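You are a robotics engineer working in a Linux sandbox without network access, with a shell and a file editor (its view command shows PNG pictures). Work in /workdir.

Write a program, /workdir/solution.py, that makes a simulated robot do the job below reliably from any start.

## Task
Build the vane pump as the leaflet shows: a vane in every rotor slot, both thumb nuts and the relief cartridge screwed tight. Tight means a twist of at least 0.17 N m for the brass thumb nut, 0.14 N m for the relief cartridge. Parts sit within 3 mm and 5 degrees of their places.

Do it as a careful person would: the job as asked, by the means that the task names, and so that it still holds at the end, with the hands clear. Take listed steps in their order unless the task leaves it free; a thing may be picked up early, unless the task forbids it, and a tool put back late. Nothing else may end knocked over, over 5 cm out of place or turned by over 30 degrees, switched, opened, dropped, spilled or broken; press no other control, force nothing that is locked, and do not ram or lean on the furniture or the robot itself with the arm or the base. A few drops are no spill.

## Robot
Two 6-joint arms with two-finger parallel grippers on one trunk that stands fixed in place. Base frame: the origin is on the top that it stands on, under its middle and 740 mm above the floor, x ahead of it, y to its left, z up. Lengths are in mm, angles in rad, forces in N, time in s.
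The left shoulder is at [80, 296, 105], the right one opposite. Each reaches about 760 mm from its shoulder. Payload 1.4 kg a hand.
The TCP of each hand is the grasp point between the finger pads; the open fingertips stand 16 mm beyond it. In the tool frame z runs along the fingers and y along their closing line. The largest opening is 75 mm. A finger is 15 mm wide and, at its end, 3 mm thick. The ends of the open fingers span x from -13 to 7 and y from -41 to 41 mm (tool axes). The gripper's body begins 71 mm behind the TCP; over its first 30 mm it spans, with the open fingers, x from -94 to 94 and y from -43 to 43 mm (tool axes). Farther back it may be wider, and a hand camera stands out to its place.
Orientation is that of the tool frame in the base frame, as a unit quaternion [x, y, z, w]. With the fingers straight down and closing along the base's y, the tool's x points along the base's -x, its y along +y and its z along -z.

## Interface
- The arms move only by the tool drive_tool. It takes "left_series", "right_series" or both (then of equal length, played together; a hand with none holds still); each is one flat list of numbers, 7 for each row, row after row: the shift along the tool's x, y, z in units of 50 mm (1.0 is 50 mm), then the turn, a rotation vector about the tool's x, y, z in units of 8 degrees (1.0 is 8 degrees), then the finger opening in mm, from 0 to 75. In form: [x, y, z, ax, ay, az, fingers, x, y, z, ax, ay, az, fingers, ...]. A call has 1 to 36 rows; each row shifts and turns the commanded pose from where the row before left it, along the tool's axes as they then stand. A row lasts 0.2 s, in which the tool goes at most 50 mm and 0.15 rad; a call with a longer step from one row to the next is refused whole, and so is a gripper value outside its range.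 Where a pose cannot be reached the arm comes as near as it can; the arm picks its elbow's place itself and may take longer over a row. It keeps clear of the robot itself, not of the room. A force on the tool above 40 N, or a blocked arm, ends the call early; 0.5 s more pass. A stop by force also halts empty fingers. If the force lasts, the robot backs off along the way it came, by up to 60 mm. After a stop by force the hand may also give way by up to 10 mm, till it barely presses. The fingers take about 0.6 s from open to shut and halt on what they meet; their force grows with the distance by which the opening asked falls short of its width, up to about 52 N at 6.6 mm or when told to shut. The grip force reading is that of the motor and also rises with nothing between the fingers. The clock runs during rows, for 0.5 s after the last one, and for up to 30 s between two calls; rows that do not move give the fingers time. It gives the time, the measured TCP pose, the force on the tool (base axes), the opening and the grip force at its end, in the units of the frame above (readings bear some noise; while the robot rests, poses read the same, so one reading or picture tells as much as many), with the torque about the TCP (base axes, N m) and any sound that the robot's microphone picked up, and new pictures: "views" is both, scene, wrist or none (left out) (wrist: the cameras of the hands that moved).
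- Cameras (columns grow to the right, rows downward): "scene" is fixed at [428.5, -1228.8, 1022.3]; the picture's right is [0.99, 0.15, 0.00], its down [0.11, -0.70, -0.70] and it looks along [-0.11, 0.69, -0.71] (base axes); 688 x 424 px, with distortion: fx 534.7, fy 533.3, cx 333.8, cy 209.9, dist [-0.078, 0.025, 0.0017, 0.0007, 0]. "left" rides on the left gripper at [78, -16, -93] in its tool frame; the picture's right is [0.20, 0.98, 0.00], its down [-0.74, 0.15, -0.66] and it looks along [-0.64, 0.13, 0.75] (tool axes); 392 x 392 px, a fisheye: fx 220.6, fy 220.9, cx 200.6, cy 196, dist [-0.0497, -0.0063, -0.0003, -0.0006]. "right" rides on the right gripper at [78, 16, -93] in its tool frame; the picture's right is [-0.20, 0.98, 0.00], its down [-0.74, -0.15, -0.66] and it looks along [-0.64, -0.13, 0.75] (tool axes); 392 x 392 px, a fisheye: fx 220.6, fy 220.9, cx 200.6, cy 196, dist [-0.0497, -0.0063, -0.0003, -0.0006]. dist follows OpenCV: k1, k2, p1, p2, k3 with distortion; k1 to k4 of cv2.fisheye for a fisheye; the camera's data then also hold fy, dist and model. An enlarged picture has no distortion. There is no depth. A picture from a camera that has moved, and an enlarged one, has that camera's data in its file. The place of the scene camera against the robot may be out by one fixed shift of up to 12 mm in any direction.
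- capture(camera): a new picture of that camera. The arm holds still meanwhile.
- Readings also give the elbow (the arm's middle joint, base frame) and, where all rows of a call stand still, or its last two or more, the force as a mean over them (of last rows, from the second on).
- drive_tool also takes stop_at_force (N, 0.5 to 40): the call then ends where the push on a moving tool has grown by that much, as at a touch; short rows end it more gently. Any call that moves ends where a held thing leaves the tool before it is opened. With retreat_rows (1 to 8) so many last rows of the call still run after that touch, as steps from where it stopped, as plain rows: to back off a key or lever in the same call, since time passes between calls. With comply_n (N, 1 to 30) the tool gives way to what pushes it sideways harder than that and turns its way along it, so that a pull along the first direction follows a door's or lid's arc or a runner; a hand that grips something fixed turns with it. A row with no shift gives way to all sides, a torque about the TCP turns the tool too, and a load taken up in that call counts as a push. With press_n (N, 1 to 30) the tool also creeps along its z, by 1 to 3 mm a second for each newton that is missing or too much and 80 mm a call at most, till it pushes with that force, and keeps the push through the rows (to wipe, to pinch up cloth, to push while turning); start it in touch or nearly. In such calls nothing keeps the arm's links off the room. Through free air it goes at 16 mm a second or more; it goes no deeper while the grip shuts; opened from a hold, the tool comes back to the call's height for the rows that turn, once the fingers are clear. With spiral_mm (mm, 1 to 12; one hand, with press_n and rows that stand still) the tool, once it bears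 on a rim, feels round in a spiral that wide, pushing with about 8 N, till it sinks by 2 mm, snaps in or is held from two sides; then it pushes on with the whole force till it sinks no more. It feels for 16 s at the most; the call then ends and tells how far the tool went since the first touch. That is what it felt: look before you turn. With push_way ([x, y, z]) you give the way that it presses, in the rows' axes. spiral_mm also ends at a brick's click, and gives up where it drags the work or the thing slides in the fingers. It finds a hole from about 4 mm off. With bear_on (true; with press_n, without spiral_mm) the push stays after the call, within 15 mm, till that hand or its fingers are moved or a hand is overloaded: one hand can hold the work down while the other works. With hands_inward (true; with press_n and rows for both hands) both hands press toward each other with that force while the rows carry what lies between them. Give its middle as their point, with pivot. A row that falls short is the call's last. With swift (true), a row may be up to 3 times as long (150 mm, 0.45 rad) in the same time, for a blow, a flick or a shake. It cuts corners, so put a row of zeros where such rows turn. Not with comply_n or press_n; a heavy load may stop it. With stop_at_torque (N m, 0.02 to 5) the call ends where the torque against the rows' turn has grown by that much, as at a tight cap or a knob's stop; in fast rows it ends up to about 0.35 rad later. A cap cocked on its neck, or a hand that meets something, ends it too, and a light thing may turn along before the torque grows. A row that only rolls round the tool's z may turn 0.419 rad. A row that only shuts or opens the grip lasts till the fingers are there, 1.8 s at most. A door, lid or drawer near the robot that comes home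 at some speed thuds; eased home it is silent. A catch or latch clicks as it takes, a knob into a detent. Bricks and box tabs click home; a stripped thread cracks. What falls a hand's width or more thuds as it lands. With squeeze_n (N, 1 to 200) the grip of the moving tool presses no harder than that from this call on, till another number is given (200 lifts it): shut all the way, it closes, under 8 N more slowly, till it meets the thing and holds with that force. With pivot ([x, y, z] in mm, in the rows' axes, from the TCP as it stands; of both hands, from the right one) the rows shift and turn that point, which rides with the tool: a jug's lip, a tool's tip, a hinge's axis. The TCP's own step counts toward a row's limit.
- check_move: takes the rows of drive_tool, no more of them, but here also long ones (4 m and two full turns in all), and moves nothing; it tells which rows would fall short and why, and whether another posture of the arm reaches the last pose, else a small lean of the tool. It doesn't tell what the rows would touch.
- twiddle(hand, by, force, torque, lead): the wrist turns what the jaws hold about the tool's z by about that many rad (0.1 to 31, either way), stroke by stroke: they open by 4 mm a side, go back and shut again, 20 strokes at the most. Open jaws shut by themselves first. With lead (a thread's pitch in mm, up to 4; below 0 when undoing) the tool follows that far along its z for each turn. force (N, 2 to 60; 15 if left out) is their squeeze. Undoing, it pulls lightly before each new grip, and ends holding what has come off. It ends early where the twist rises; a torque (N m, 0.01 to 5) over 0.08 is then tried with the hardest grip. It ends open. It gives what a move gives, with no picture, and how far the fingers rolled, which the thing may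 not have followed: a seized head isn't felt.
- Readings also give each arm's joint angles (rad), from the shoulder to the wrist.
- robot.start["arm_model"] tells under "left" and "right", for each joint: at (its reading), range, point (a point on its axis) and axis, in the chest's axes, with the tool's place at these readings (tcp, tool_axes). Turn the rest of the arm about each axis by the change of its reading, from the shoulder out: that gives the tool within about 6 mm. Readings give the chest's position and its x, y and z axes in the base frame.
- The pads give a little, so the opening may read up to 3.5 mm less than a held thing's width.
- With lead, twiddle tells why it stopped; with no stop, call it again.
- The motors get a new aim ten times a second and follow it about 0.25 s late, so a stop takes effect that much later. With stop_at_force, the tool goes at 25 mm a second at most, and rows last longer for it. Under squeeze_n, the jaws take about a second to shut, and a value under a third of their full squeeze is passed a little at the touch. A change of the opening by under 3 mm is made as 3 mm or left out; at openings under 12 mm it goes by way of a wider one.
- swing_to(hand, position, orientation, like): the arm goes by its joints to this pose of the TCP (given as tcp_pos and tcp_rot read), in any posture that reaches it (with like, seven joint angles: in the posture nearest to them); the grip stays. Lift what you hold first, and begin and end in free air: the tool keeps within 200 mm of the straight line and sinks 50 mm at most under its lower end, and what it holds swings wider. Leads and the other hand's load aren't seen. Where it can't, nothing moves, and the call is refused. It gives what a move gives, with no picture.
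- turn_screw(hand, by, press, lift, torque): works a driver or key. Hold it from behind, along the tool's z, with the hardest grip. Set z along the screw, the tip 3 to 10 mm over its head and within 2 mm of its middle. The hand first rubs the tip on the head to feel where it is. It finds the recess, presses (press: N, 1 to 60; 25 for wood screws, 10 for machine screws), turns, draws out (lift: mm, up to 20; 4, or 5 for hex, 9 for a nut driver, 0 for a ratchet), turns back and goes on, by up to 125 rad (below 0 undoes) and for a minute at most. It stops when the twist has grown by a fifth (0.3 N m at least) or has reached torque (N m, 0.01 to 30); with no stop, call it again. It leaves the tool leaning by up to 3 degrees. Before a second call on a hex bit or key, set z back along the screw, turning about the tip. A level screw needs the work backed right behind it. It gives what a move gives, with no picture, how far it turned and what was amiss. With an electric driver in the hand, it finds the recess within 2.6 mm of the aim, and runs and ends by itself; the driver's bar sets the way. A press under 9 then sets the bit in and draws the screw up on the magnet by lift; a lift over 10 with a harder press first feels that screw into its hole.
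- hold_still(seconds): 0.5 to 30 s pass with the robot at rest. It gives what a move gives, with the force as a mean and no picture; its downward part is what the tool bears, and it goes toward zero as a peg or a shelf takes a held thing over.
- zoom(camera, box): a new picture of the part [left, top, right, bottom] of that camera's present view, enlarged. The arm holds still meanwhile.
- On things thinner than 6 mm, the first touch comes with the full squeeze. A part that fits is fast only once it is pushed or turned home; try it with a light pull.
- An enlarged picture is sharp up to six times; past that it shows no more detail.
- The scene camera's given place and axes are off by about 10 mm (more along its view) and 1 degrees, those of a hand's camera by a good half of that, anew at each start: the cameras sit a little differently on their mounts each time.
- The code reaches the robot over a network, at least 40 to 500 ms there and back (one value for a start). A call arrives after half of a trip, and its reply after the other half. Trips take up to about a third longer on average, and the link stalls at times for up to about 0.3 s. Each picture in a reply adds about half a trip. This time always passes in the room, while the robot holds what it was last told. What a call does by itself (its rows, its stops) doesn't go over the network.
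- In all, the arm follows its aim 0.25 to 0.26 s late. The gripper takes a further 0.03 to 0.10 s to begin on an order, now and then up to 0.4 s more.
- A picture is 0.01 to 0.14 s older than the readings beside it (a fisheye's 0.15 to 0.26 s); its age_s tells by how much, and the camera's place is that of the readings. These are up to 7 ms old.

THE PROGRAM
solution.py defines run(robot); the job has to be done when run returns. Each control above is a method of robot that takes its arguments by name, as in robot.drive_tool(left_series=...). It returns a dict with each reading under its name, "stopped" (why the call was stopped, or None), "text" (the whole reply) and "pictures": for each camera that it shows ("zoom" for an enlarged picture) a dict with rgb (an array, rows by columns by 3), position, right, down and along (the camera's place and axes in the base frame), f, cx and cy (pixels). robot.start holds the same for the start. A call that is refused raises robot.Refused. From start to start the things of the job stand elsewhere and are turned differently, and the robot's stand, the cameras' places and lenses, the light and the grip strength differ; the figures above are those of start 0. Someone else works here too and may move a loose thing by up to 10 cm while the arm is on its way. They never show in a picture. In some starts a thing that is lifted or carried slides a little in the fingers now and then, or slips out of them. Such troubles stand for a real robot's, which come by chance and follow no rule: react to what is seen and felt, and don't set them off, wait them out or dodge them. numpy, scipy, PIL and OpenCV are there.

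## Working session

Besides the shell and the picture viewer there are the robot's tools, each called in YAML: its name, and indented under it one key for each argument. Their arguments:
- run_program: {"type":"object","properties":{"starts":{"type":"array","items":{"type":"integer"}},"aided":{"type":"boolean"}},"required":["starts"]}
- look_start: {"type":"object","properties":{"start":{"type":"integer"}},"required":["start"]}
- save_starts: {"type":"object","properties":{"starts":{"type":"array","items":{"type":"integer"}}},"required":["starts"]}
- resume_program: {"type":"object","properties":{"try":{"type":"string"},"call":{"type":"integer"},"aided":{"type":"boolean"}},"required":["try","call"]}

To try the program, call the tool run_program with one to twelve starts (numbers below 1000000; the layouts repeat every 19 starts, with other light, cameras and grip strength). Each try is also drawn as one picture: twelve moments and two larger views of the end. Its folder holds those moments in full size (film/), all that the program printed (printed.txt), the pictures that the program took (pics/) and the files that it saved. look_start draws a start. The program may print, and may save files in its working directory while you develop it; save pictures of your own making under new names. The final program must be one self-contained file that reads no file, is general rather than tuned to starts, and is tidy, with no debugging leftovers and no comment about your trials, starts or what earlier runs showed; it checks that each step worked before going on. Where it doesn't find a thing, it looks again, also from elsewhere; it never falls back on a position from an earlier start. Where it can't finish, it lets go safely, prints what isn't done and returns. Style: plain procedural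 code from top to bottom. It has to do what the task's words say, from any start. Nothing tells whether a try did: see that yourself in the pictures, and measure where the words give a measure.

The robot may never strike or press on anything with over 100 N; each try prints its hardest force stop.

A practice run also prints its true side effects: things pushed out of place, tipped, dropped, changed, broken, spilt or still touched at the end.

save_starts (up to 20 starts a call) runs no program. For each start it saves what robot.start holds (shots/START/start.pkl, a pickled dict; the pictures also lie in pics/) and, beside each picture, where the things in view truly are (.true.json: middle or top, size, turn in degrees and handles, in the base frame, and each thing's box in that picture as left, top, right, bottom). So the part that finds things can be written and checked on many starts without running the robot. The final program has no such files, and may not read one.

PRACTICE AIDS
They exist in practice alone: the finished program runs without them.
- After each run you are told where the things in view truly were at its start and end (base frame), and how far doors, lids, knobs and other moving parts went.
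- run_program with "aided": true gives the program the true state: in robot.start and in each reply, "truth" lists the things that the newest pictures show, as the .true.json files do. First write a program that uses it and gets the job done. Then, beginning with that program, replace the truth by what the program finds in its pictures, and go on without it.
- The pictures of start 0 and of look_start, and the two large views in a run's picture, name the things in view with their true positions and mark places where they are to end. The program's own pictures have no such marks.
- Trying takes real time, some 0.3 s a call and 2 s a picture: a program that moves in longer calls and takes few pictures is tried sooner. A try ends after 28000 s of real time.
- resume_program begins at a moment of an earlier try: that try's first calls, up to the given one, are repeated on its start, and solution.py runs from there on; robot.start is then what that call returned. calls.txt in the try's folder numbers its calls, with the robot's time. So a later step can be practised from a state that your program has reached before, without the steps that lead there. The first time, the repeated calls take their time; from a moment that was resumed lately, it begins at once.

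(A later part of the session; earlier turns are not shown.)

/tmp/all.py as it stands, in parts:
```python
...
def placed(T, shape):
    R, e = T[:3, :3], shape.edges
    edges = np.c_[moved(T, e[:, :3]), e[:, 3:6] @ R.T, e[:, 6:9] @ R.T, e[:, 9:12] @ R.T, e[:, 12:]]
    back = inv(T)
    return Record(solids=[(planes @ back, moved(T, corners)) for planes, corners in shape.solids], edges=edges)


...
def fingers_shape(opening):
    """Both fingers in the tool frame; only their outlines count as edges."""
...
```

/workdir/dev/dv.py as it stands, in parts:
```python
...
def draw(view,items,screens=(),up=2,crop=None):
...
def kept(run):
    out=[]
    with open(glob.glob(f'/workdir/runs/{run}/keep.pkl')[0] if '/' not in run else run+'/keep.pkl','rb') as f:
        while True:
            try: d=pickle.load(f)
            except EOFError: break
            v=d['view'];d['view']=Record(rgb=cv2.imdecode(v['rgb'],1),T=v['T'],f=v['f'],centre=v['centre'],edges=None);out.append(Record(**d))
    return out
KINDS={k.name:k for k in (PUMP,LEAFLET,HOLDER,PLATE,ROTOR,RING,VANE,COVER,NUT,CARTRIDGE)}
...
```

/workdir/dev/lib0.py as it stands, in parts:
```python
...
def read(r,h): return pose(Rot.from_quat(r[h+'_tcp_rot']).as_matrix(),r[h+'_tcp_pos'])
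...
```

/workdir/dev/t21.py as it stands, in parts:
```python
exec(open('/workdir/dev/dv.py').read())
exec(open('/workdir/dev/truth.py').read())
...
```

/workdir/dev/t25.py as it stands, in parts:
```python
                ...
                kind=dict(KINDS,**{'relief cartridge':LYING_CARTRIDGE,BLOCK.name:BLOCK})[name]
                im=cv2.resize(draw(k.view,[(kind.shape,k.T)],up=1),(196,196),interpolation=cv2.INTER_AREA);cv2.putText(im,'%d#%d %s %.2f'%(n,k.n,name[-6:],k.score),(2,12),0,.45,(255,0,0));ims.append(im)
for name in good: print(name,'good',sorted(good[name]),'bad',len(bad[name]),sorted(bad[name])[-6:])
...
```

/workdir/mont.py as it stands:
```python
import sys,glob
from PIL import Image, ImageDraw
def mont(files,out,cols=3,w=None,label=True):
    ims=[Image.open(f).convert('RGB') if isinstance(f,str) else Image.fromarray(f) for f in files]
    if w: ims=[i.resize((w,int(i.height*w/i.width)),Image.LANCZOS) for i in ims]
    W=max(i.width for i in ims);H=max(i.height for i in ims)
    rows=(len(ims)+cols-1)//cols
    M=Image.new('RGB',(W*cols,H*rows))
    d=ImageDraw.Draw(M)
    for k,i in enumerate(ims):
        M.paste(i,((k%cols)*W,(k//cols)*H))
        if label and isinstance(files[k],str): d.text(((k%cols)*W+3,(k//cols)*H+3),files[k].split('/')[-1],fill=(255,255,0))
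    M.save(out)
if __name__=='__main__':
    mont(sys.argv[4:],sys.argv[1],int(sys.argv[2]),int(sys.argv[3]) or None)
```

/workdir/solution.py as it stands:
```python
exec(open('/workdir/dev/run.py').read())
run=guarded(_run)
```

run_program:
  starts: [4]

```text
start 4: the program ran to its end; ended at 1643 s after 1569 calls; force stops 0; side effects: vane is still touched; picture: runs/023_start4/film.png
truly, at the start (base frame, mm): bronze port plate middle [251.0, 63.0, 4.0], turned 125.0 degrees; cam ring middle [473.0, -144.0, 12.0], turned -141.0 degrees; slotted rotor middle [197.0, -105.0, 12.0], turned -162.0 degrees; pump vane middle [359.0, -368.0, 16.0], turned 15.0 degrees; pump vane middle [369.0, -407.0, 16.0], turned 15.0 degrees; pump vane middle [379.0, -445.0, 16.0], turned 15.0 degrees; pump vane middle [389.0, -484.0, 16.0], turned 15.0 degrees; pump vane middle [398.0, -358.0, 16.0], turned 15.0 degrees; pump vane middle [408.0, -396.0, 16.0], turned 15.0 degrees; pump vane middle [418.0, -435.0, 16.0], turned 15.0 degrees; pump vane middle [428.0, -474.0, 16.0], turned 15.0 degrees; clear pump cover middle [162.0, 194.0, 6.0], turned 7.0 degrees; brass thumb nut middle [317.0, -28.0, 7.0], turned -150.0 degrees; brass thumb nut middle [504.0, -237.0, 7.0], turned -51.0 degrees; relief cartridge middle [532.0, -473.0, 13.0], turned 45.0 degrees; vane holder middle [394.0, -421.0, 6.0], turned -75.0 degrees
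truly, at the end (base frame, mm): bronze port plate middle [321.0, -187.0, 48.0], turned -45.0 degrees; cam ring middle [322.0, -188.0, 64.0], turned 135.0 degrees; slotted rotor middle [322.0, -188.0, 64.0], turned -135.0 degrees; pump vane middle [341.0, -381.0, 30.0], turned 24.0 degrees; pump vane middle [386.0, -493.0, 16.0], turned 20.0 degrees; clear pump cover middle [162.0, 194.0, 6.0], turned 7.0 degrees; brass thumb nut middle [317.0, -28.0, 7.0], turned -150.0 degrees; brass thumb nut middle [504.0, -237.0, 7.0], turned -51.0 degrees; relief cartridge middle [532.0, -473.0, 13.0], turned 45.0 degrees; vane holder middle [384.0, -430.0, 6.0], turned -70.0 degrees; cartridge holder middle [629.0, -396.0, 9.0], turned -45.0 degrees
Trouble: the right arm finds no free way.
Trouble: the vane has stuck 4 mm over its seat.
Trouble: the vane cannot be fitted as it sits in the fingers.
Trouble: the vane does not go into a pocket.
Trouble: the vane does not go into a pocket.
Trouble: the vane does not go into a pocket.
Trouble: the vane does not go into a pocket.
Trouble: the vane does not go into a pocket.
Trouble: the vane does not go into a pocket.
Trouble: the vane does not go into a pocket.
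Trouble: the vane does not go into a pocket.
Trouble: the vane does not go into a pocket.
Trouble: the vane does not go into a pocket.
Trouble: the vane does not go into a pocket.
Trouble: the vane does not go into a pocket.
Not done: vane 6, vane 7, vane 8, cover, first thumb nut, second thumb nut, relief cartridge.
```

```bash
cd /workdir; grep -v "? \|wide\|CHECKP" runs/023_start4/log.txt | cut -c1-170 | sed -n 1,260p
```

```text
   0.0 STEP 0 ready_arms []
  17.0 STEP 1 look_round []
  26.2 pumps [('0.38', 544, array([ 308., -209.,   12.]), -47), ('0.40', 1941, array([ 323., -189.,    1.]), -47), ('0.41', 1872, array([ 327., -206.,    2.]), -44)]
  26.2 leafs [('0.33', 939, array([485., -68.,   5.]), -47), ('0.38', 967, array([478., -59.,  17.]), -44), ('0.63', 2302, array([498., -59.,   6.]), -44)]
  37.7 #4 pump r f458 score 0.56 len 4131 [-14.07  10.69   0.04   0.01  -0.16  -2.09]
  44.7 #5 pump r f464 score 0.47 len 5183 [-0.65  0.68 -1.06  0.04 -0.55  0.27]
  54.5 #6 pump r f427 score 0.52 len 4771 [ 1.73 -0.58 -0.98  0.01 -0.32 -0.22]
  59.3 #7 pump r f441 score 0.51 len 5701 [-0.13  0.56  0.63  0.29  0.02  0.08]
  64.9 #8 pump r f405 score 0.51 len 4902 [-0.94 -0.1  -0.01  0.11  0.07  0.01]
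  76.6 #9 pump r f423 score 0.51 len 5641 [ 1.02 -0.86 -0.03 -0.07 -0.11 -0.02]
  83.4 #10 leaflet r f206 score 0.55 len 1332 [-15.29   6.44   6.14  -0.36   0.78  -1.48]
 103.8 STEP 2 stack ['port plate', 44.0]
 109.2 #30 port plate r f509 score 0.58 len 2184 [ 3.92  2.74  4.75  0.04 -0.75 -0.07]
 109.2 plan port plate tilt 0.0 [1.18 0.68 1.34 1.13 0.01 0.99] [ 0.27  0.14  1.93  1.07 -0.   -1.07]
 115.6 #31 port plate r f616 score 0.51 len 3065 [ 0.16  1.11 -0.39 -0.08  0.28  0.18]
 118.9 #32 port plate r f590 score 0.53 len 3355 [ 0.34 -0.55 -0.04  0.06 -0.19  0.  ]
 127.2 picked port plate miss 0.5 [ 0.41  0.38  0.   -0.   -0.    0.01] width 59.0 56.6
 130.1 #33 held port plate r f576 score 0.58 len 3239 [ 0.11  0.05 -0.02  0.16 -0.12 -0.09]
 138.2 #34 held port plate r f575 score 0.55 len 3234 [ 0.02 -0.04 -0.14 -0.04 -0.02 -0.04]
 138.2 #35 pump r f400 score 0.55 len 2955 [-0.62  0.3  -0.59 -0.25  0.29  0.12]
 142.5 lined miss 1.0 [-0.29  0.01 53.42  0.01 -0.    0.  ] moved 21.8
 142.5 #36 held port plate r f576 score 0.54 len 3240 [-0.03  0.03  0.15  0.01  0.    0.02]
 142.5 #37 pump r f401 score 0.54 len 2917 [-0.26 -0.1  -0.19 -0.15  0.17  0.13]
 144.5 lined miss 0.8 [-0.27  0.28 54.17  0.01 -0.01  0.  ] moved 1.9
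 144.5 #38 held port plate r f575 score 0.54 len 3235 [ 0.02 -0.02 -0.14  0.02  0.01  0.  ]
 144.5 #39 pump r f402 score 0.54 len 2945 [-0.78  0.68 -0.61 -0.08  0.31  0.12]
 144.5 lined miss 0.9 [ 0.03 -0.4  54.44  0.01 -0.01  0.  ] moved 0.0
 146.9 dipped [-0.1  -0.73 44.01 -0.03  0.01  0.  ] entry 51.599999999999994 [-3.3, -1.0, -3.0]
 148.5 lowered [ 0.18  0.02 23.75 -0.01  0.    0.  ] [2.2, -0.3, 0.4]
 149.9 lowered [-0.61  0.49  6.7  -0.    0.    0.  ] [-0.3, -2.2, -0.2]
 151.2 lowered [-0.16  0.05  0.82 -0.   -0.    0.  ] [-1.3, -0.7, 2.2]
 155.0 #40 pump r f394 score 0.55 len 4585 [-0.03  0.35 -0.44 -0.16  0.14  0.04]
 155.0 #41 seated port plate r f504 score 0.49 len 2311 [-0.89  0.18  0.78 -0.34  0.43  0.22]
 155.0 STEP 3 stack ['rotor', 52.0]
 162.7 #42 rotor r f793 score 0.57 len 2894 [-2.16  1.75  2.39  0.89  0.23  0.35]
 162.7 plan rotor tilt 0.0 [ 0.92  0.11  2.12  0.91  0.01 -0.22] [ 0.41  0.23  1.77  1.15  0.   -0.03]
 166.9 #43 rotor r f1087 score 0.55 len 4824 [ 0.55 -0.18 -0.05 -0.24 -0.1  -0.27]
 170.1 #44 rotor r f1056 score 0.58 len 5476 [-0.02  0.38 -0.26  0.15 -0.02  0.14]
 173.2 picked rotor miss 0.4 [ 0.47  0.24  0.04 -0.   -0.    0.  ] width 41.3 56.6
 176.1 #45 held rotor r f1006 score 0.57 len 5178 [-0.23 -0.08  0.01 -0.15  0.12  0.01]
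 183.9 #46 held rotor r f1006 score 0.56 len 5178 [-0.02 -0.02  0.   -0.02  0.01 -0.01]
 183.9 #47 pump r f382 score 0.55 len 4975 [-1.6   1.53 -0.87  0.03  0.22 -0.17]
 188.2 lined miss 0.7 [ 0.36 -0.02 26.2   0.   -0.02 -0.  ] moved 23.5
 188.2 #48 held rotor r f1006 score 0.57 len 5179 [-0.   -0.01  0.   -0.   -0.   -0.  ]
 188.2 #49 pump r f370 score 0.56 len 4791 [-0.41  0.2  -0.49 -0.18  0.22 -0.01]
 192.5 lined miss 1.0 [ 0.31  0.64 25.35  0.   -0.02  0.01] moved 2.8
 192.5 #50 held rotor r f1006 score 0.57 len 5179 [-0.    0.    0.    0.    0.01  0.  ]
 192.5 #51 pump r f369 score 0.56 len 4780 [-0.52  0.51 -0.51 -0.17  0.17 -0.  ]
 192.5 lined miss 0.6 [ 0.21  0.29 25.37  0.   -0.02  0.01] moved 0.0
 194.9 dipped [-0.05  0.21 20.85 -0.01 -0.    0.01] entry 22.200000000000003 [-4.6, -3.0, 0.4]
 196.3 TROUBLE the right arm finds no free way
 196.3     travel:174 < carry_over:154 < fit_part:148 < stack:159 < attempt:49
 206.9 set down [-1.76  2.19  9.43  0.   -0.    0.  ]
 210.4 plan rotor tilt 0.0 [ 0.52  0.63  1.36  1.15  0.   -0.12] [ 0.42  0.22  1.77  1.15  0.   -0.02]
 214.5 #52 rotor r f1006 score 0.56 len 4238 [  0.08   0.27 -11.39  -0.09   0.74   2.7 ]
 217.9 #53 rotor r f1061 score 0.56 len 5471 [-0.01  0.18 -0.57 -0.05 -0.06 -0.17]
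 224.2 picked rotor miss 0.7 [ 0.69 -0.16  0.28 -0.    0.    0.  ] width 41.3 56.6
 227.0 #54 held rotor r f1006 score 0.56 len 5158 [ 0.2   0.13  0.1   0.01  0.06 -0.01]
 230.8 #55 held rotor r f1006 score 0.55 len 5159 [-0.03  0.01 -0.    0.03  0.05  0.02]
 230.8 #56 pump r f382 score 0.55 len 4919 [-0.77 -0.04 -0.63 -0.22  0.19 -0.15]
 234.2 lined miss 0.7 [ 0.23 -0.14 25.55 -0.   -0.01  0.  ] moved 16.7
 234.2 #57 held rotor r f1006 score 0.56 len 5159 [ 0.01  0.   -0.    0.   -0.01 -0.  ]
 234.2 #58 pump r f371 score 0.56 len 4788 [-0.66  0.05 -0.49 -0.22  0.23  0.03]
 234.2 lined miss 0.7 [ 0.06 -0.08 25.41 -0.   -0.01 -0.  ] moved 0.0
 236.5 dipped [ 0.19  0.38 21.19 -0.01  0.   -0.  ] entry 22.200000000000003 [-3.9, -1.9, 0.5]
 247.5 #59 held rotor r f1006 score 0.58 len 5158 [ 0.    0.01 -0.01  0.    0.    0.01]
 247.5 #60 pump r f333 score 0.49 len 5093 [-0.68  0.01 -0.44 -0.09  0.22 -0.05]
 249.9 lined miss 0.7 [ 0.54 -0.03 24.73 -0.   -0.01  0.  ] moved 22.1
 249.9 #61 held rotor r f1006 score 0.58 len 5159 [-0.01 -0.    0.01 -0.    0.01  0.  ]
 249.9 #62 pump r f321 score 0.48 len 5040 [-0.84  0.68  0.52 -0.1   0.33  0.14]
 254.0 lined miss 0.9 [ 0.25  0.03 24.08 -0.01 -0.01  0.  ] moved 3.0
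 254.0 #63 held rotor r f1006 score 0.59 len 5159 [-0. -0.  0. -0.  0. -0.]
 254.0 #64 pump r f320 score 0.49 len 4904 [-0.43  0.65 -0.31 -0.09  0.2  -0.04]
 254.0 lined miss 0.7 [ 0.29  0.27 24.91 -0.   -0.01  0.  ] moved 0.0
 256.6 dipped [-1.02  0.61 15.94  0.01  0.02  0.  ] entry 22.200000000000003 [-3.0, -1.2, -1.6]
 258.2 lowered [-0.66 -0.02  0.38 -0.    0.01  0.  ] [1.6, 2.0, 2.4]
 261.9 #65 pump r f337 score 0.49 len 4993 [-1.43  0.79 -0.13  0.02  0.31  0.21]
 261.9 #66 seated rotor r f939 score 0.58 len 4379 [-0.09 -0.37  0.07 -0.05 -0.01 -0.09]
 261.9 STEP 4 stack ['cam ring', 52.0]
 267.9 #67 cam ring r f549 score 0.57 len 2402 [-1.48 11.1  -2.46  0.05  0.65  1.31]
 267.9 plan cam ring tilt 0.0 [ 0.42  0.9   0.95  1.3  -0.    0.46] [ 0.3   0.15  1.86  1.13  0.   -0.88]
 272.4 #68 cam ring r f594 score 0.53 len 3071 [ 0.72  0.69 -0.24  0.23  0.07  0.14]
 275.8 #69 cam ring r f531 score 0.48 len 3402 [-0.27 -0.39  1.05 -0.07  0.01 -0.15]
 280.4 picked cam ring miss 0.8 [ 0.58  0.09 -0.25  0.   -0.01  0.  ] width 59.5 56.9
 283.4 #70 held cam ring r f518 score 0.52 len 3288 [ 1.29  0.21 -0.28  0.07 -0.22 -0.02]
 289.4 #71 held cam ring r f522 score 0.51 len 3317 [-0.02 -0.03  0.05 -0.15 -0.02 -0.01]
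 289.4 #72 pump r f453 score 0.55 len 2932 [ 0.2  -1.15 -0.93 -0.27  0.08  0.34]
 294.7 lined miss 0.9 [ 0.27  0.24 46.33  0.01 -0.01  0.  ] moved 18.5
 294.7 #73 held cam ring r f522 score 0.50 len 3317 [-0.01 -0.    0.01 -0.02  0.01 -0.  ]
 294.7 #74 pump r f437 score 0.55 len 3021 [-0.42 -0.22 -0.79 -0.23  0.23 -0.09]
 298.8 lined miss 0.7 [-0.27  0.25 46.67  0.01 -0.01  0.  ] moved 3.2
 298.8 #75 held cam ring r f522 score 0.51 len 3317 [-0.    0.   -0.    0.    0.01  0.  ]
 298.8 #76 pump r f439 score 0.55 len 2994 [-0.12 -0.38 -0.73 -0.22  0.16  0.03]
 300.7 lined miss 0.7 [ 0.24 -0.08 46.43  0.01 -0.01  0.  ] moved 2.4
 300.7 #77 held cam ring r f522 score 0.49 len 3317 [ 0.01 -0.01  0.   -0.01 -0.01 -0.01]
 300.7 #78 pump r f438 score 0.55 len 3026 [-0.44  0.07 -0.75 -0.1   0.19 -0.06]
 305.7 lined miss 0.6 [-0.29  0.07 46.68  0.01 -0.01  0.01] moved 2.0
 307.1 dipped [-0.32 -0.04 37.55 -0.02  0.01  0.01] entry 43.599999999999994 [-0.8, -0.7, -4.1]
 308.7 lowered [ 0.21 -0.68 16.31 -0.02  0.01 -0.  ] [2.5, 0.0, -2.2]
 310.4 lowered [-0.04 -0.21  0.89 -0.01  0.    0.  ] [2.1, -1.1, 1.2]
 314.9 #79 pump r f438 score 0.55 len 4111 [ 0.13 -0.48 -1.23 -0.26  0.1  -0.02]
 314.9 #80 seated cam ring r f485 score 0.51 len 2518 [-0.53 -0.03  1.43 -0.69  0.62  0.3 ]
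 314.9 STEP 5 fit_vane [1]
 319.6 #81 vane holder r f363 score 0.59 len 1850 [ 1.3  -2.16 -1.1   0.47  0.26  1.53]
 319.6 red 1.31 139.0 106.0 91.0
 319.6 red 0.92 49.0 53.0 47.0
 319.6 red 1.32 170.0 129.0 109.0
 319.6 red 1.32 136.0 103.0 88.0
 319.6 red 1.32 156.0 118.0 101.0
 319.6 red 1.44 154.0 107.0 86.0
 319.6 red 1.66 136.0 82.0 60.0
 319.6 red 1.70 119.0 70.0 47.0
 319.6 plan vane tilt 0.0 [-0.15  0.33  1.81  1.01 -0.01  0.42] [ 0.35  0.27  1.7   1.18 -0.   -0.34]
 325.7 #82 vane r f1462 score 0.56 len 597 [-0.32 -0.08  1.03  0.05  0.17 -0.2 ]
 328.6 #83 vane r f1462 score 0.53 len 880 [ 0.8  -0.1   0.11  0.01 -0.56 -0.13]
 330.9 picked vane miss 0.6 [ 0.22 -0.06  0.39 -0.    0.    0.  ] width 2.9 57.3
 333.8 #84 held vane r f1462 score 0.55 len 681 [-0.59 -0.15 -0.7  -0.25  0.38  0.5 ]
 337.2 #85 held vane r f1462 score 0.46 len 675 [ 0.04  0.05  0.01  0.17 -0.08  0.07]
 337.2 #86 rotor r f1135 score 0.70 len 4611 [-0.42 -0.96  0.38  0.1  -0.02 -0.12]
 341.3 lined miss 0.4 [-0.37 -0.07 27.21 -0.    0.01  0.  ] moved 20.2
 341.3 #87 held vane r f1462 score 0.45 len 665 [-0.02  0.01 -0.03  0.01 -0.01  0.01]
 341.3 #88 rotor r f1089 score 0.68 len 4623 [ 0.45  0.84  0.67 -0.01  0.01 -0.05]
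 343.2 lined miss 0.8 [-0.51 -0.14 26.71 -0.01  0.01  0.01] moved 1.6
 343.2 #89 held vane r f1462 score 0.47 len 665 [ 0.06 -0.01  0.11  0.02  0.03 -0.01]
 343.2 #90 rotor r f1087 score 0.68 len 4633 [ 0.2  -0.02 -0.14  0.03 -0.01  0.01]
 343.2 lined miss 0.5 [-0.29 -0.03 26.96 -0.01  0.01  0.01] moved 0.0
 345.5 dipped [ 1.32  0.55 15.26  0.01 -0.03  0.01] entry 24.0 [-5.8, -2.3, -2.2]
 348.9 #91 rotor r f1193 score 0.72 len 4639 [-0.63 -0.16 -0.35 -0.11 -0.04 -0.09]
 348.9 #92 seated vane r f1462 score 0.62 len 358 [ 0.51  0.25 -0.38  0.16  0.24  0.04]
 348.9 red 1.49 161.0 108.0 83.0
 348.9 STEP 6 fit_vane [2]
 348.9 plan vane tilt 0.0 [-0.2   0.53  1.52  1.1  -0.01  0.47] [ 0.38  0.16  1.83  1.16  0.   -0.38]
 356.7 #93 vane r f1462 score 0.56 len 590 [-0.4  -0.47  0.58  0.01  0.18  0.18]
 359.7 #94 vane r f1462 score 0.52 len 765 [ 0.28  0.27 -0.02  0.   -0.31 -0.27]
 364.1 picked vane miss 0.6 [-0.11 -0.18  0.37  0.   -0.    0.  ] width 2.9 56.5
 367.1 #95 held vane r f1462 score 0.52 len 673 [-0.   -0.04  0.53 -0.11  0.17  0.27]
 370.9 #96 held vane r f1462 score 0.43 len 728 [ 0.18 -0.02  0.28  0.09  0.05  0.07]
 370.9 #97 rotor r f1311 score 0.63 len 3602 [ 0.18 -0.08  0.18  0.13 -0.01  0.16]
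 376.1 lined miss 0.9 [-0.64 -0.29 26.92 -0.    0.02  0.  ] moved 24.6
 376.1 #98 held vane r f1462 score 0.42 len 746 [ 0.04 -0.04  0.08 -0.08  0.04  0.04]
 376.1 #99 rotor r f1267 score 0.62 len 3214 [ 0.39  0.98  0.47  0.18 -0.13 -0.1 ]
 377.8 lined miss 0.8 [-0.31  0.09 27.12 -0.    0.02  0.  ] moved 2.3
 377.8 #100 held vane r f1462 score 0.43 len 746 [ 0.08  0.01  0.15  0.04  0.05 -0.02]
 377.8 #101 rotor r f1269 score 0.61 len 3222 [-0.13 -0.62 -0.16 -0.11  0.04  0.18]
 377.8 lined miss 0.7 [ 0.1  -0.43 27.44 -0.    0.02  0.  ] moved 0.0
 379.9 dipped [ 0.99 -0.03 17.64  0.01 -0.02  0.  ] entry 24.0 [-0.7, -0.3, 0.0]
 381.4 lowered [ 1.98  0.35 12.37  0.02 -0.04  0.  ] [-1.6, -1.4, 1.2]
 385.0 #102 rotor r f1365 score 0.64 len 4004 [-0.97  0.11  0.34 -0.02  0.11 -0.12]
 385.0 #103 seated vane r f1462 score 0.61 len 366 [ 0.75  0.19 -0.36  0.58  0.73 -0.11]
 385.0 red 1.53 165.0 108.0 84.0
 385.0 STEP 7 fit_vane [3]
 385.0 plan vane tilt 0.0 [-0.11  0.46  1.62  1.06 -0.01  0.38] [0.45 0.16 1.82 1.17 0.   0.34]
 391.9 #104 vane r f1462 score 0.54 len 613 [-0.24 -0.85  2.14  0.06  1.08 -0.03]
 394.8 #105 vane r f1462 score 0.50 len 948 [ 1.22  0.71 -0.42 -0.1  -1.52 -0.35]
 397.1 picked vane miss 0.8 [-0.48  0.17 -0.33 -0.01  0.01  0.  ] width 2.9 57.0
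 399.9 #106 held vane r f1462 score 0.53 len 609 [-0.7  -0.17 -0.7   0.45  0.57  0.53]
 403.5 #107 held vane r f1462 score 0.43 len 593 [-0.17  0.06 -0.31  0.02 -0.14  0.1 ]
 403.5 #108 rotor r f1279 score 0.60 len 3251 [ 0.39  0.21 -0.59  0.07  0.18 -0.05]
 407.5 lined miss 0.3 [-0.09 -0.07 27.51  0.    0.01 -0.  ] moved 20.1
 407.5 #109 held vane r f1462 score 0.47 len 585 [0.05 0.02 0.08 0.07 0.02 0.09]
 407.5 #110 rotor r f1264 score 0.62 len 3104 [ 0.57  0.08  0.4  -0.08 -0.21  0.11]
 409.3 lined miss 0.9 [-0.7   0.15 27.59  0.    0.01 -0.01] moved 1.7
 409.3 #111 held vane r f1462 score 0.48 len 559 [-0.15  0.02 -0.23 -0.07 -0.04  0.06]
 409.3 #112 rotor r f1262 score 0.62 len 3200 [-0.01  0.02  0.72  0.01 -0.04 -0.04]
 411.0 lined miss 0.9 [ 0.06 -0.1  26.72  0.    0.01 -0.01] moved 1.6
 411.0 #113 held vane r f1462 score 0.47 len 584 [ 0.15 -0.01  0.25  0.08  0.06 -0.04]
 411.0 #114 rotor r f1264 score 0.63 len 3084 [ 0.37 -0.14 -0.51 -0.04 -0.02 -0.15]
 413.9 lined miss 0.4 [-0.33  0.13 27.17  0.    0.01 -0.  ] moved 1.8
 415.3 dipped [ 0.77 -0.22 17.45 -0.01 -0.03 -0.  ] entry 24.0 [-3.0, -1.2, 0.7]
 416.7 lowered [ 1.29 -0.39 12.73 -0.02 -0.04 -0.  ] [-2.2, -0.5, 0.7]
 420.3 #115 rotor r f1342 score 0.60 len 3895 [-1.18  0.09  0.34  0.03  0.12  0.08]
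 420.3 #116 seated vane r f1462 score 0.62 len 368 [ 0.34  0.15 -0.27  0.06  0.15  0.71]
 420.3 red 1.76 158.0 90.0 61.0
 420.3 STEP 8 fit_vane [4]
 420.3 plan vane tilt 0.0 [-0.29  0.6   1.4   1.14 -0.01  0.56] [0.48 0.27 1.69 1.19 0.   0.31]
 427.9 #117 vane r f1462 score 0.57 len 587 [ 0.36 -0.27  1.54  0.15  0.76 -0.35]
 430.8 #118 vane r f1462 score 0.49 len 733 [-0.12  0.33 -1.22 -0.15 -0.81 -0.05]
 433.1 picked vane miss 0.7 [ 0.35  0.16 -0.14 -0.    0.01  0.  ] width 2.9 57.0
 436.0 #119 held vane r f1462 score 0.56 len 776 [ 0.21 -0.1   0.54 -0.09  0.08  0.33]
 440.0 #120 held vane r f1462 score 0.42 len 797 [0.13 0.02 0.19 0.14 0.01 0.1 ]
 440.0 #121 rotor r f1093 score 0.64 len 4533 [-0.09  0.54 -0.68  0.1  -0.07 -0.03]
 443.1 lined miss 0.8 [-0.06 -0.33 26.96  0.01  0.01  0.  ] moved 18.3
 443.1 #122 held vane r f1462 score 0.39 len 797 [-0.    0.02 -0.01  0.02 -0.01  0.03]
 443.1 #123 rotor r f1046 score 0.64 len 4472 [ 0.87 -0.5   0.07 -0.11 -0.01 -0.23]
 446.0 lined miss 0.9 [-0.44 -0.38 26.97  0.01  0.01  0.01] moved 1.9
 446.0 #124 held vane r f1462 score 0.42 len 797 [ 0.08 -0.03  0.13 -0.04  0.03 -0.03]
 446.0 #125 rotor r f1042 score 0.64 len 4509 [ 0.14  0.33  0.15  0.07 -0.05  0.14]
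 446.0 lined miss 0.5 [-0.24 -0.08 26.93  0.01  0.01  0.  ] moved 0.0
 448.3 dipped [ 1.03 -0.43 17.14 -0.   -0.02  0.  ] entry 24.0 [-2.3, -0.3, 0.2]
 449.7 lowered [ 1.42 -0.58 12.93 -0.01 -0.04  0.  ] [-1.6, -1.4, 0.4]
 453.8 #126 rotor r f1150 score 0.67 len 4507 [-1.03  0.24 -0.61  0.07  0.17 -0.05]
 453.8 #127 seated vane r f1462 score 0.62 len 363 [ 0.42  0.   -0.54  0.43  0.16 -0.08]
 453.8 red 1.74 155.0 89.0 60.0
 453.8 STEP 9 fit_vane [5]
 453.8 plan vane tilt 0.0 [-0.25  0.39  1.72  1.03 -0.01  0.52] [0.59 0.16 1.82 1.17 0.01 0.98]
 460.9 #128 vane r f1462 score 0.58 len 589 [-0.11 -0.42  0.62 -0.04  0.21 -0.45]
 464.0 #129 vane r f1462 score 0.52 len 852 [ 0.88  0.38  0.4   0.03 -0.46 -0.15]
 468.4 picked vane miss 0.3 [-0.57 -0.68 -0.76 -0.   -0.    0.  ] width 2.9 56.6
 471.4 #130 held vane r f1462 score 0.57 len 451 [-0.44  0.03 -0.69 -0.18  0.16 -0.03]
 476.6 #131 held vane r f1462 score 0.50 len 460 [ 0.24 -0.09  0.36 -0.16  0.08 -0.01]
 476.6 #132 rotor r f1110 score 0.67 len 4705 [-0.25 -0.16  0.15 -0.03 -0.09  0.03]
 478.8 lined miss 0.7 [-0.03  0.38 27.64  0.02  0.01 -0.  ] moved 22.3
 478.8 #133 held vane r f1462 score 0.50 len 571 [-0.01 -0.01 -0.05  0.36 -0.04  0.59]
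 478.8 #134 rotor r f1089 score 0.66 len 4611 [ 0.64  0.25  0.74  0.03 -0.29  0.18]
 482.8 lined miss 0.8 [-0.64  0.07 26.54  0.02  0.01  0.  ] moved 2.5
 482.8 #135 held vane r f1462 score 0.52 len 609 [ 0.05  0.03  0.11  0.09  0.06 -0.28]
 482.8 #136 rotor r f1083 score 0.66 len 4667 [ 0.52 -0.5  -0.18 -0.06  0.06  0.07]
 484.6 lined miss 0.8 [-0.09  0.23 28.08  0.02  0.01  0.01] moved 3.0
 484.6 #137 held vane r f1462 score 0.51 len 590 [-0.22 -0.02 -0.38 -0.2  -0.11  0.41]
 484.6 #138 rotor r f1091 score 0.67 len 4590 [-0.06  0.53 -0.1   0.05 -0.05 -0.31]
 487.6 lined miss 0.8 [-0.36  0.05 27.53  0.02  0.01  0.02] moved 1.3
 489.0 dipped [ 0.33 -0.85 17.61 -0.01 -0.01  0.02] entry 24.0 [-2.4, -1.7, -0.5]
 490.4 lowered [ 0.62 -1.22 12.53 -0.03 -0.02  0.02] [-2.5, -1.0, 0.2]
 494.1 #139 rotor r f1182 score 0.68 len 4556 [-1.12  0.16  0.13 -0.09  0.2   0.62]
 494.1 #140 seated vane r f1462 score 0.62 len 386 [ 0.14  0.09  0.59  0.18 -0.15 -0.01]
 494.1 red 1.65 155.0 94.0 69.0
 494.1 STEP 10 fit_vane [6]
 494.1 plan vane tilt 0.0 [-0.37  0.7   1.24  1.2  -0.01  0.64] [ 0.24  0.15  1.83  1.16  0.   -1.01]
 502.8 #141 vane r f1462 score 0.56 len 606 [ 0.97 -0.36  2.04  0.1   1.12 -0.64]
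 505.9 #142 vane r f1462 score 0.53 len 916 [ 0.75  0.66 -1.69 -0.09 -1.67 -0.09]
 509.3 picked vane miss 0.9 [-0.06  0.24  0.1  -0.01  0.02 -0.  ] width 2.9 57.0
 512.1 #143 held vane r f1462 score 0.57 len 470 [-1.27 -0.13  0.22  0.19  0.65 -0.04]
 517.0 #144 held vane r f1462 score 0.41 len 629 [-0.19  0.07 -0.33  0.13 -0.11  0.92]
 517.0 #145 rotor r f1112 score 0.60 len 4501 [-0.2  -1.28 -0.06 -0.09  0.04  0.21]
 521.1 lined miss 0.8 [ 0.1  -0.42 27.85 -0.01  0.01  0.02] moved 19.4
 521.1 #146 held vane r f1462 score 0.45 len 622 [ 0.38 -0.07  0.59  0.02  0.16 -0.44]
 521.1 #147 rotor r f1069 score 0.60 len 4509 [ 0.53 -0.13 -0.25  0.07 -0.07 -0.3 ]
 523.9 lined miss 0.9 [-0.19 -0.24 26.29 -0.    0.01 -0.  ] moved 4.7
 523.9 #148 held vane r f1462 score 0.43 len 591 [-0.01  0.05 -0.02  0.2  -0.01 -0.26]
 523.9 #149 rotor r f1058 score 0.60 len 4533 [-0.21 -0.35 -0.1  -0.09  0.02  0.13]
 525.6 lined miss 0.8 [ 0.13  0.01 27.85 -0.    0.01 -0.  ] moved 3.2
 525.6 #150 held vane r f1462 score 0.48 len 597 [-0.03 -0.03 -0.05 -0.12 -0.01  0.17]
 525.6 #151 rotor r f1063 score 0.60 len 4519 [ 0.12  0.1   0.16  0.02 -0.02 -0.2 ]
 525.6 lined miss 0.8 [-0.    0.04 27.64 -0.    0.01  0.01] moved 0.0
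 527.8 dipped [ 0.54  0.82 16.47  0.03 -0.01  0.01] entry 24.0 [-3.1, -0.6, -1.1]
 529.2 lowered [ 0.59  0.92 12.24  0.04 -0.02  0.01] [-2.8, -0.5, 0.1]
 532.8 #152 rotor r f1146 score 0.62 len 4542 [-0.75  0.38  0.17  0.07  0.13 -0.26]
 532.8 #153 seated vane r f1462 score 0.48 len 518 [ 0.67 -0.48  3.55  0.2   4.49  1.  ]
 532.8 red 1.79 140.0 78.0 50.0
 532.8 TROUBLE the vane has stuck 4 mm over its seat
 532.8     leave_on_seat:134 < fit_part:150 < fit_vane:186 < attempt:49
 539.6 plan vane tilt 0.0 [-0.34  0.47  1.6   1.07 -0.01  0.61] [ 0.23  0.15  1.83  1.17  0.   -1.02]
 546.2 #154 vane r f1462 score 0.57 len 597 [ 0.49  0.06  0.79 -0.08  0.1  -0.39]
 549.1 #155 vane r f1462 score 0.48 len 763 [ 0.31  0.15 -0.06  0.02 -0.35 -0.29]
 553.6 picked vane miss 0.8 [-0.82 -0.48  0.2   0.   -0.   -0.  ] width 2.9 57.0
 556.4 #156 held vane r f1462 score 0.53 len 528 [-0.26  0.05 -0.41  0.14  0.2   0.07]
 561.2 #157 held vane r f1462 score 0.47 len 582 [ 0.32 -0.13  0.51 -0.12  0.14  0.34]
 561.2 #158 rotor r f1112 score 0.62 len 4458 [ 0.65 -0.52  0.01 -0.12 -0.13  0.09]
 564.4 lined miss 0.6 [-0.22 -0.22 26.85 -0.    0.01  0.01] moved 21.0
 564.4 #159 held vane r f1462 score 0.41 len 682 [ 0.63 -0.29  0.42 -0.59 -0.73  0.92]
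 564.4 #160 rotor r f1065 score 0.61 len 4537 [-0.07  1.07  0.16  0.2   0.05 -0.11]
 567.3 lined miss 0.3 [-0.06 -0.28 27.32 -0.01  0.   -0.  ] moved 4.3
 567.3 #161 held vane r f1462 score 0.36 len 900 [ 3.51 -0.79 -0.93 -2.06 -9.08  0.29]
 567.3 #162 rotor r f1061 score 0.61 len 4428 [ 0.46 -0.43 -0.04 -0.09 -0.14  0.21]
 572.5 lined miss 0.7 [ 0.16  0.01 27.76 -0.01  0.01  0.  ] moved 58.9
 572.5 #163 held vane r f1462 score 0.29 len 1010 [ 9.94 -1.1   6.25  1.29 -7.39 -7.87]
 572.5 #164 rotor r f1027 score 0.58 len 4216 [-0.61 -0.69 -0.19 -0.1   0.19 -0.13]
 585.7 lined miss 2.3 [ 0.99 -0.6  28.64 -0.    0.01 -0.02] moved 56.5
 587.1 dipped [ 0.95 -0.74 28.13  0.01 -0.   -0.02] entry 24.0 [-4.9, -1.6, 7.2]
 588.2 TROUBLE the vane cannot be fitted as it sits in the fingers
```

```bash
cd /workdir/runs; ls -l --time-style=full-iso 022_start4/solution.py 023_start4/ | awk '{print $5,$7,$9}'; awk '{print $4}' 023_start4/calls.txt | sort | uniq -c; grep CHECKP 023_start4/log.txt; tail -1 023_start4/log.txt; du -sh /workdir/runs; df -h /workdir | tail -1;  grep -v "? \|wide\|CHECKP" 023_start4/log.txt | cut -c1-170 | sed -n 261,300p
```

```text
59 11:02:09.302508386 022_start4/solution.py
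  
  
  
34695 00:00:00.000000000 calls.txt
1807684 11:02:58.124418661 ck_s0.pkl
1806229 11:03:21.597067811 ck_s1.pkl
1814558 11:15:26.201710361 ck_s10.pkl
1815089 11:43:52.525463081 ck_s11.pkl
1809276 11:05:32.141905891 ck_s2.pkl
1809764 11:06:43.635532649 ck_s3.pkl
1810511 11:09:16.211064868 ck_s4.pkl
1810912 11:10:38.435214480 ck_s5.pkl
1813893 11:11:33.597921730 ck_s6.pkl
1814061 11:12:29.298399208 ck_s7.pkl
1814235 11:13:24.534319660 ck_s8.pkl
1814401 11:14:17.968369552 ck_s9.pkl
524229 12:03:40.834918258 data.pkl
4096 12:05:14.074914070 film
1443652 00:00:00.000000000 film.png
77122607 12:03:24.202919004 keep.pkl
54870 12:03:40.814918258 log.txt
36864 12:03:23.832779533 pics
786 12:03:40.814918258 printed.txt
59 11:02:56.932574052 solution.py
   1090 drive_tool
     39 hold_still
     39 swing_to
    401 zoom
   0.0 CHECKPOINT s0 call 0
  17.0 CHECKPOINT s1 call 14
 103.8 CHECKPOINT s2 call 57
 155.0 CHECKPOINT s3 call 96
 261.9 CHECKPOINT s4 call 178
 314.9 CHECKPOINT s5 call 223
 348.9 CHECKPOINT s6 call 255
 385.0 CHECKPOINT s7 call 288
 420.3 CHECKPOINT s8 call 323
 453.8 CHECKPOINT s9 call 353
 494.1 CHECKPOINT s10 call 390
1208.9 CHECKPOINT s11 call 1093
1642.7 cpu 155.115263945
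1.3G	/workdir/runs
/dev/vda        252G  3.1G   79G   4% /
 588.2     fit_part:146 < fit_vane:186 < attempt:49
 598.4 #165 held vane r f1462 score 0.25 len 1099 [ 2.89 -0.2   0.83 -0.57 -3.44 -0.06]
 598.4 #166 vane holder r f348 score 0.64 len 2008 [ 0.43  0.66  0.43  0.1  -0.21 -0.55]
 610.6 lined miss 3.5 [-2.56  1.31 12.85  0.01  0.01  0.  ] moved 58.1
 610.6 #167 held vane r f1462 score 0.27 len 1078 [-1.24  0.    2.04  0.06  7.37  0.07]
 610.6 #168 vane holder r f314 score 0.63 len 1873 [-0.44 -1.2  -0.41 -0.27  0.   -0.12]
 623.5 lined miss 5.6 [-3.44  1.53 15.95  0.01  0.02  0.  ] moved 76.3
 623.5 #169 held vane r f1462 score 0.32 len 1060 [-1.92 -0.08  7.41  1.01 18.39  1.7 ]
 623.5 #170 vane holder r f321 score 0.64 len 1976 [ 0.18  0.6  -0.71  0.17 -0.09  0.2 ]
 636.7 lined miss 17.3 [-8.42  3.37 25.27  0.02  0.04  0.01] moved 195.0
 636.7 #171 held vane r f1462 score 0.28 len 1094 [ 0.13  0.12  0.38 -0.21  0.21 -1.83]
 636.7 #172 vane holder r f344 score 0.64 len 2206 [-1.27  1.26 -1.42  0.14 -0.1  -0.29]
 649.0 lined miss 17.0 [-8.16  2.31 26.63  0.03  0.05  0.01] moved 8.8
 650.4 dipped [-8.35  3.34 27.05  0.02  0.03  0.01] entry 8 [-1.3, 1.0, 15.2]
 651.6 #173 held vane r f1462 score 0.36 len 906 [-1.35 -0.07 -2.81  0.44 -0.64  2.46]
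 651.6 #174 vane holder r f343 score 0.63 len 2223 [-0.15 -0.25  0.4  -0.03  0.1   0.35]
 664.5 lined miss 14.5 [-6.98  2.91 23.97  0.03  0.04  0.  ] moved 17.0
 664.5 #175 held vane r f1462 score 0.37 len 906 [ 0.33 -0.05  0.76 -0.1   0.27  0.24]
 664.5 #176 vane holder r f351 score 0.63 len 2231 [-0.01  1.29 -0.35  0.05 -0.16 -0.05]
 675.1 lined miss 15.6 [-7.4   3.2  24.74  0.03  0.04  0.01] moved 2.2
 675.1 #177 held vane r f1462 score 0.34 len 936 [ 0.01  0.01 -0.14  0.01 -1.9   0.01]
 675.1 #178 vane holder r f351 score 0.64 len 2215 [-0.08 -0.57 -0.18 -0.06  0.06  0.42]
 685.6 lined miss 13.4 [-6.09  2.82 24.59  0.03  0.04  0.01] moved 23.1
 685.6 #179 held vane r f1462 score 0.33 len 937 [-0.29  0.03 -0.43  0.06  1.72 -0.24]
 685.6 #180 vane holder r f352 score 0.63 len 2215 [0.59 0.15 0.2  0.03 0.03 0.04]
 696.0 lined miss 14.5 [-6.47  3.74 24.35  0.03  0.04  0.  ] moved 17.6
 697.4 dipped [-6.82  4.27 24.65  0.02  0.02  0.  ] entry 8 [-2.6, 1.6, 13.6]
 698.6 #181 held vane r f1462 score 0.34 len 947 [ 0.31 -0.03  0.84 -0.05  0.45  0.14]
 698.6 #182 vane holder r f353 score 0.63 len 2227 [-0.3   0.84  0.34  0.01  0.01  0.07]
 709.5 lined miss 12.6 [-5.5   3.01 24.35  0.02  0.04  0.  ] moved 9.5
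 709.5 #183 held vane r f1462 score 0.34 len 1004 [0.22 0.   0.53 0.08 0.21 0.  ]
 709.5 #184 vane holder r f351 score 0.63 len 2195 [ 0.5  -0.05 -0.93 -0.08 -0.15  0.05]
 720.1 lined miss 13.2 [-5.09  3.51 25.95  0.03  0.04  0.01] moved 1.3
 721.5 dipped [-5.67  4.16 26.48  0.02  0.01  0.01] entry 8 [-1.2, 1.7, 14.1]
 722.7 TROUBLE the vane does not go into a pocket
 722.7     set_down:217 < put_back:246 < free_hand:37 < attempt:48
 729.1 #185 held vane r f1462 score 0.36 len 974 [-0.48  0.04 -0.87  0.08 -0.1  -0.04]
 729.1 #186 vane holder r f361 score 0.64 len 2184 [-0.03  0.92  2.52  0.19  0.15  0.4 ]
 739.5 lined miss 7.1 [-1.69  0.76 23.52  0.02  0.01  0.  ] moved 10.4
 739.5 #187 held vane r f1462 score 0.37 len 921 [-0.4   0.02 -0.88  0.01 -0.27 -0.08]
```

```bash
cd /workdir/runs; for d in 021_*; do echo $d $(stat -c %y $d/solution.py | cut -c12-19) $(stat -c %y $d/log.txt | cut -c12-19) $(stat -c %y $d/film | cut -c12-19) $(wc -l < $d/calls.txt) $(grep -c zoom $d/calls.txt) $(tail -1 $d/log.txt); done; for d in 015_* 013_* 006_*; do echo $d $(stat -c %y $d/solution.py | cut -c12-19) $(stat -c %y $d/data.pkl | cut -c12-19) $(wc -l < $d/calls.txt) $(grep -c zoom $d/calls.txt) $(tail -1 $d/calls.txt); done; nproc; uptime
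```

```text
021_start19 10:30:08 10:33:30 10:33:43 57 35 128.1 cpu 30.442107154
021_start20 10:30:07 10:33:00 10:33:10 60 39 102.5 cpu 30.055104912
021_start22 10:29:20 10:32:43 10:32:56 58 36 127.0 cpu 29.35686175
021_start25 10:30:14 10:38:30 10:38:46 179 127 291.2 cpu 86.872323589
021_start26 10:29:21 10:36:42 10:36:55 140 92 254.2 cpu 57.576761079
021_start27 10:29:43 10:31:29 10:31:38 27 11 60.8 cpu 16.995052079
021_start28 10:29:20 10:37:40 10:37:54 156 109 305.2 cpu 76.225219155
021_start30 10:29:41 10:34:41 10:34:56 86 51 175.2 cpu 45.689694945
021_start32 10:29:19 10:37:37 10:37:50 161 113 284.9 cpu 80.312148682
021_start35 10:30:07 10:37:26 10:37:41 153 106 256.9 cpu 67.902864285
021_start37 10:29:43 10:36:10 10:36:26 111 63 241.4 cpu 49.523336979
015_start12 09:04:38 09:09:02 81 27 81 159.5 s zoom
015_start2 09:04:37 09:21:10 254 70 254 565.0 s twiddle
015_start4 09:04:39 09:24:14 299 78 299 670.5 s twiddle
013_start10 08:36:25 08:41:41 116 38 116 195.6 s zoom
013_start17 08:36:26 08:44:47 201 49 201 367.0 s zoom
013_start7 08:36:25 08:43:23 154 46 154 255.2 s zoom
006_start1 07:09:51 07:12:42 90 49 90 84.2 s zoom
006_start10 07:10:21 07:13:50 90 49 90 103.5 s zoom
006_start18 07:10:21 07:13:55 90 49 90 112.0 s zoom
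006_start2 07:09:50 07:12:48 90 49 90 86.4 s zoom
006_start4 07:09:47 07:13:15 90 49 90 110.2 s zoom
006_start9 07:09:49 07:12:33 90 49 90 78.7 s zoom
2
 12:06:04 up  5:15,  0 users,  load average: 0.13, 0.07, 0.01
```

```bash
cd /workdir; cat > dev/show.py <<'E'
# usage: show.py run n1 n2 ... : draws kept views with the fitted shape
exec(open('/workdir/dev/dv.py').read())
from PIL import Image
K={k.n:k for k in kept(sys.argv[1])};ims=[]
for a in sys.argv[2:]:
    k=K[int(a.rstrip('r'))];name=k.tag.replace('held ','').replace('seated ','').replace('? ','')
    kind={'pump':PUMP,'cartridge holder':BLOCK}.get(name) or KINDS.get(name)
    items=[]
    if kind is not None and not a.endswith('r'):
        if name=='relief cartridge' and not (k.tag.startswith('seated') or k.T[2,3]>16 and not k.tag.startswith('held')): kind=LYING_CARTRIDGE
        items=[(kind.shape,k.T)]
    im=draw(k.view,items,[placed(k.hand,fingers_shape(k.width))],up=440/max(k.view.rgb.shape))
    cv2.putText(im,'%d %s %.2f'%(k.n,k.tag,getattr(k,'score',0)),(3,14),0,.5,(255,255,0),1)
    p=np.zeros((440,440,3),np.uint8);p[:im.shape[0],:im.shape[1]]=im[:440,:440];ims.append(p)
c=min(4,len(ims));ims+=[ims[0]*0]*(-len(ims)%c)
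Image.fromarray(np.vstack([np.hstack(ims[i:i+c]) for i in range(0,len(ims),c)])).save('/workdir/v/show.png')
E
python dev/show.py 023_start4 81 150 152 153 157 159 161 163
```

```text
(no output)
```

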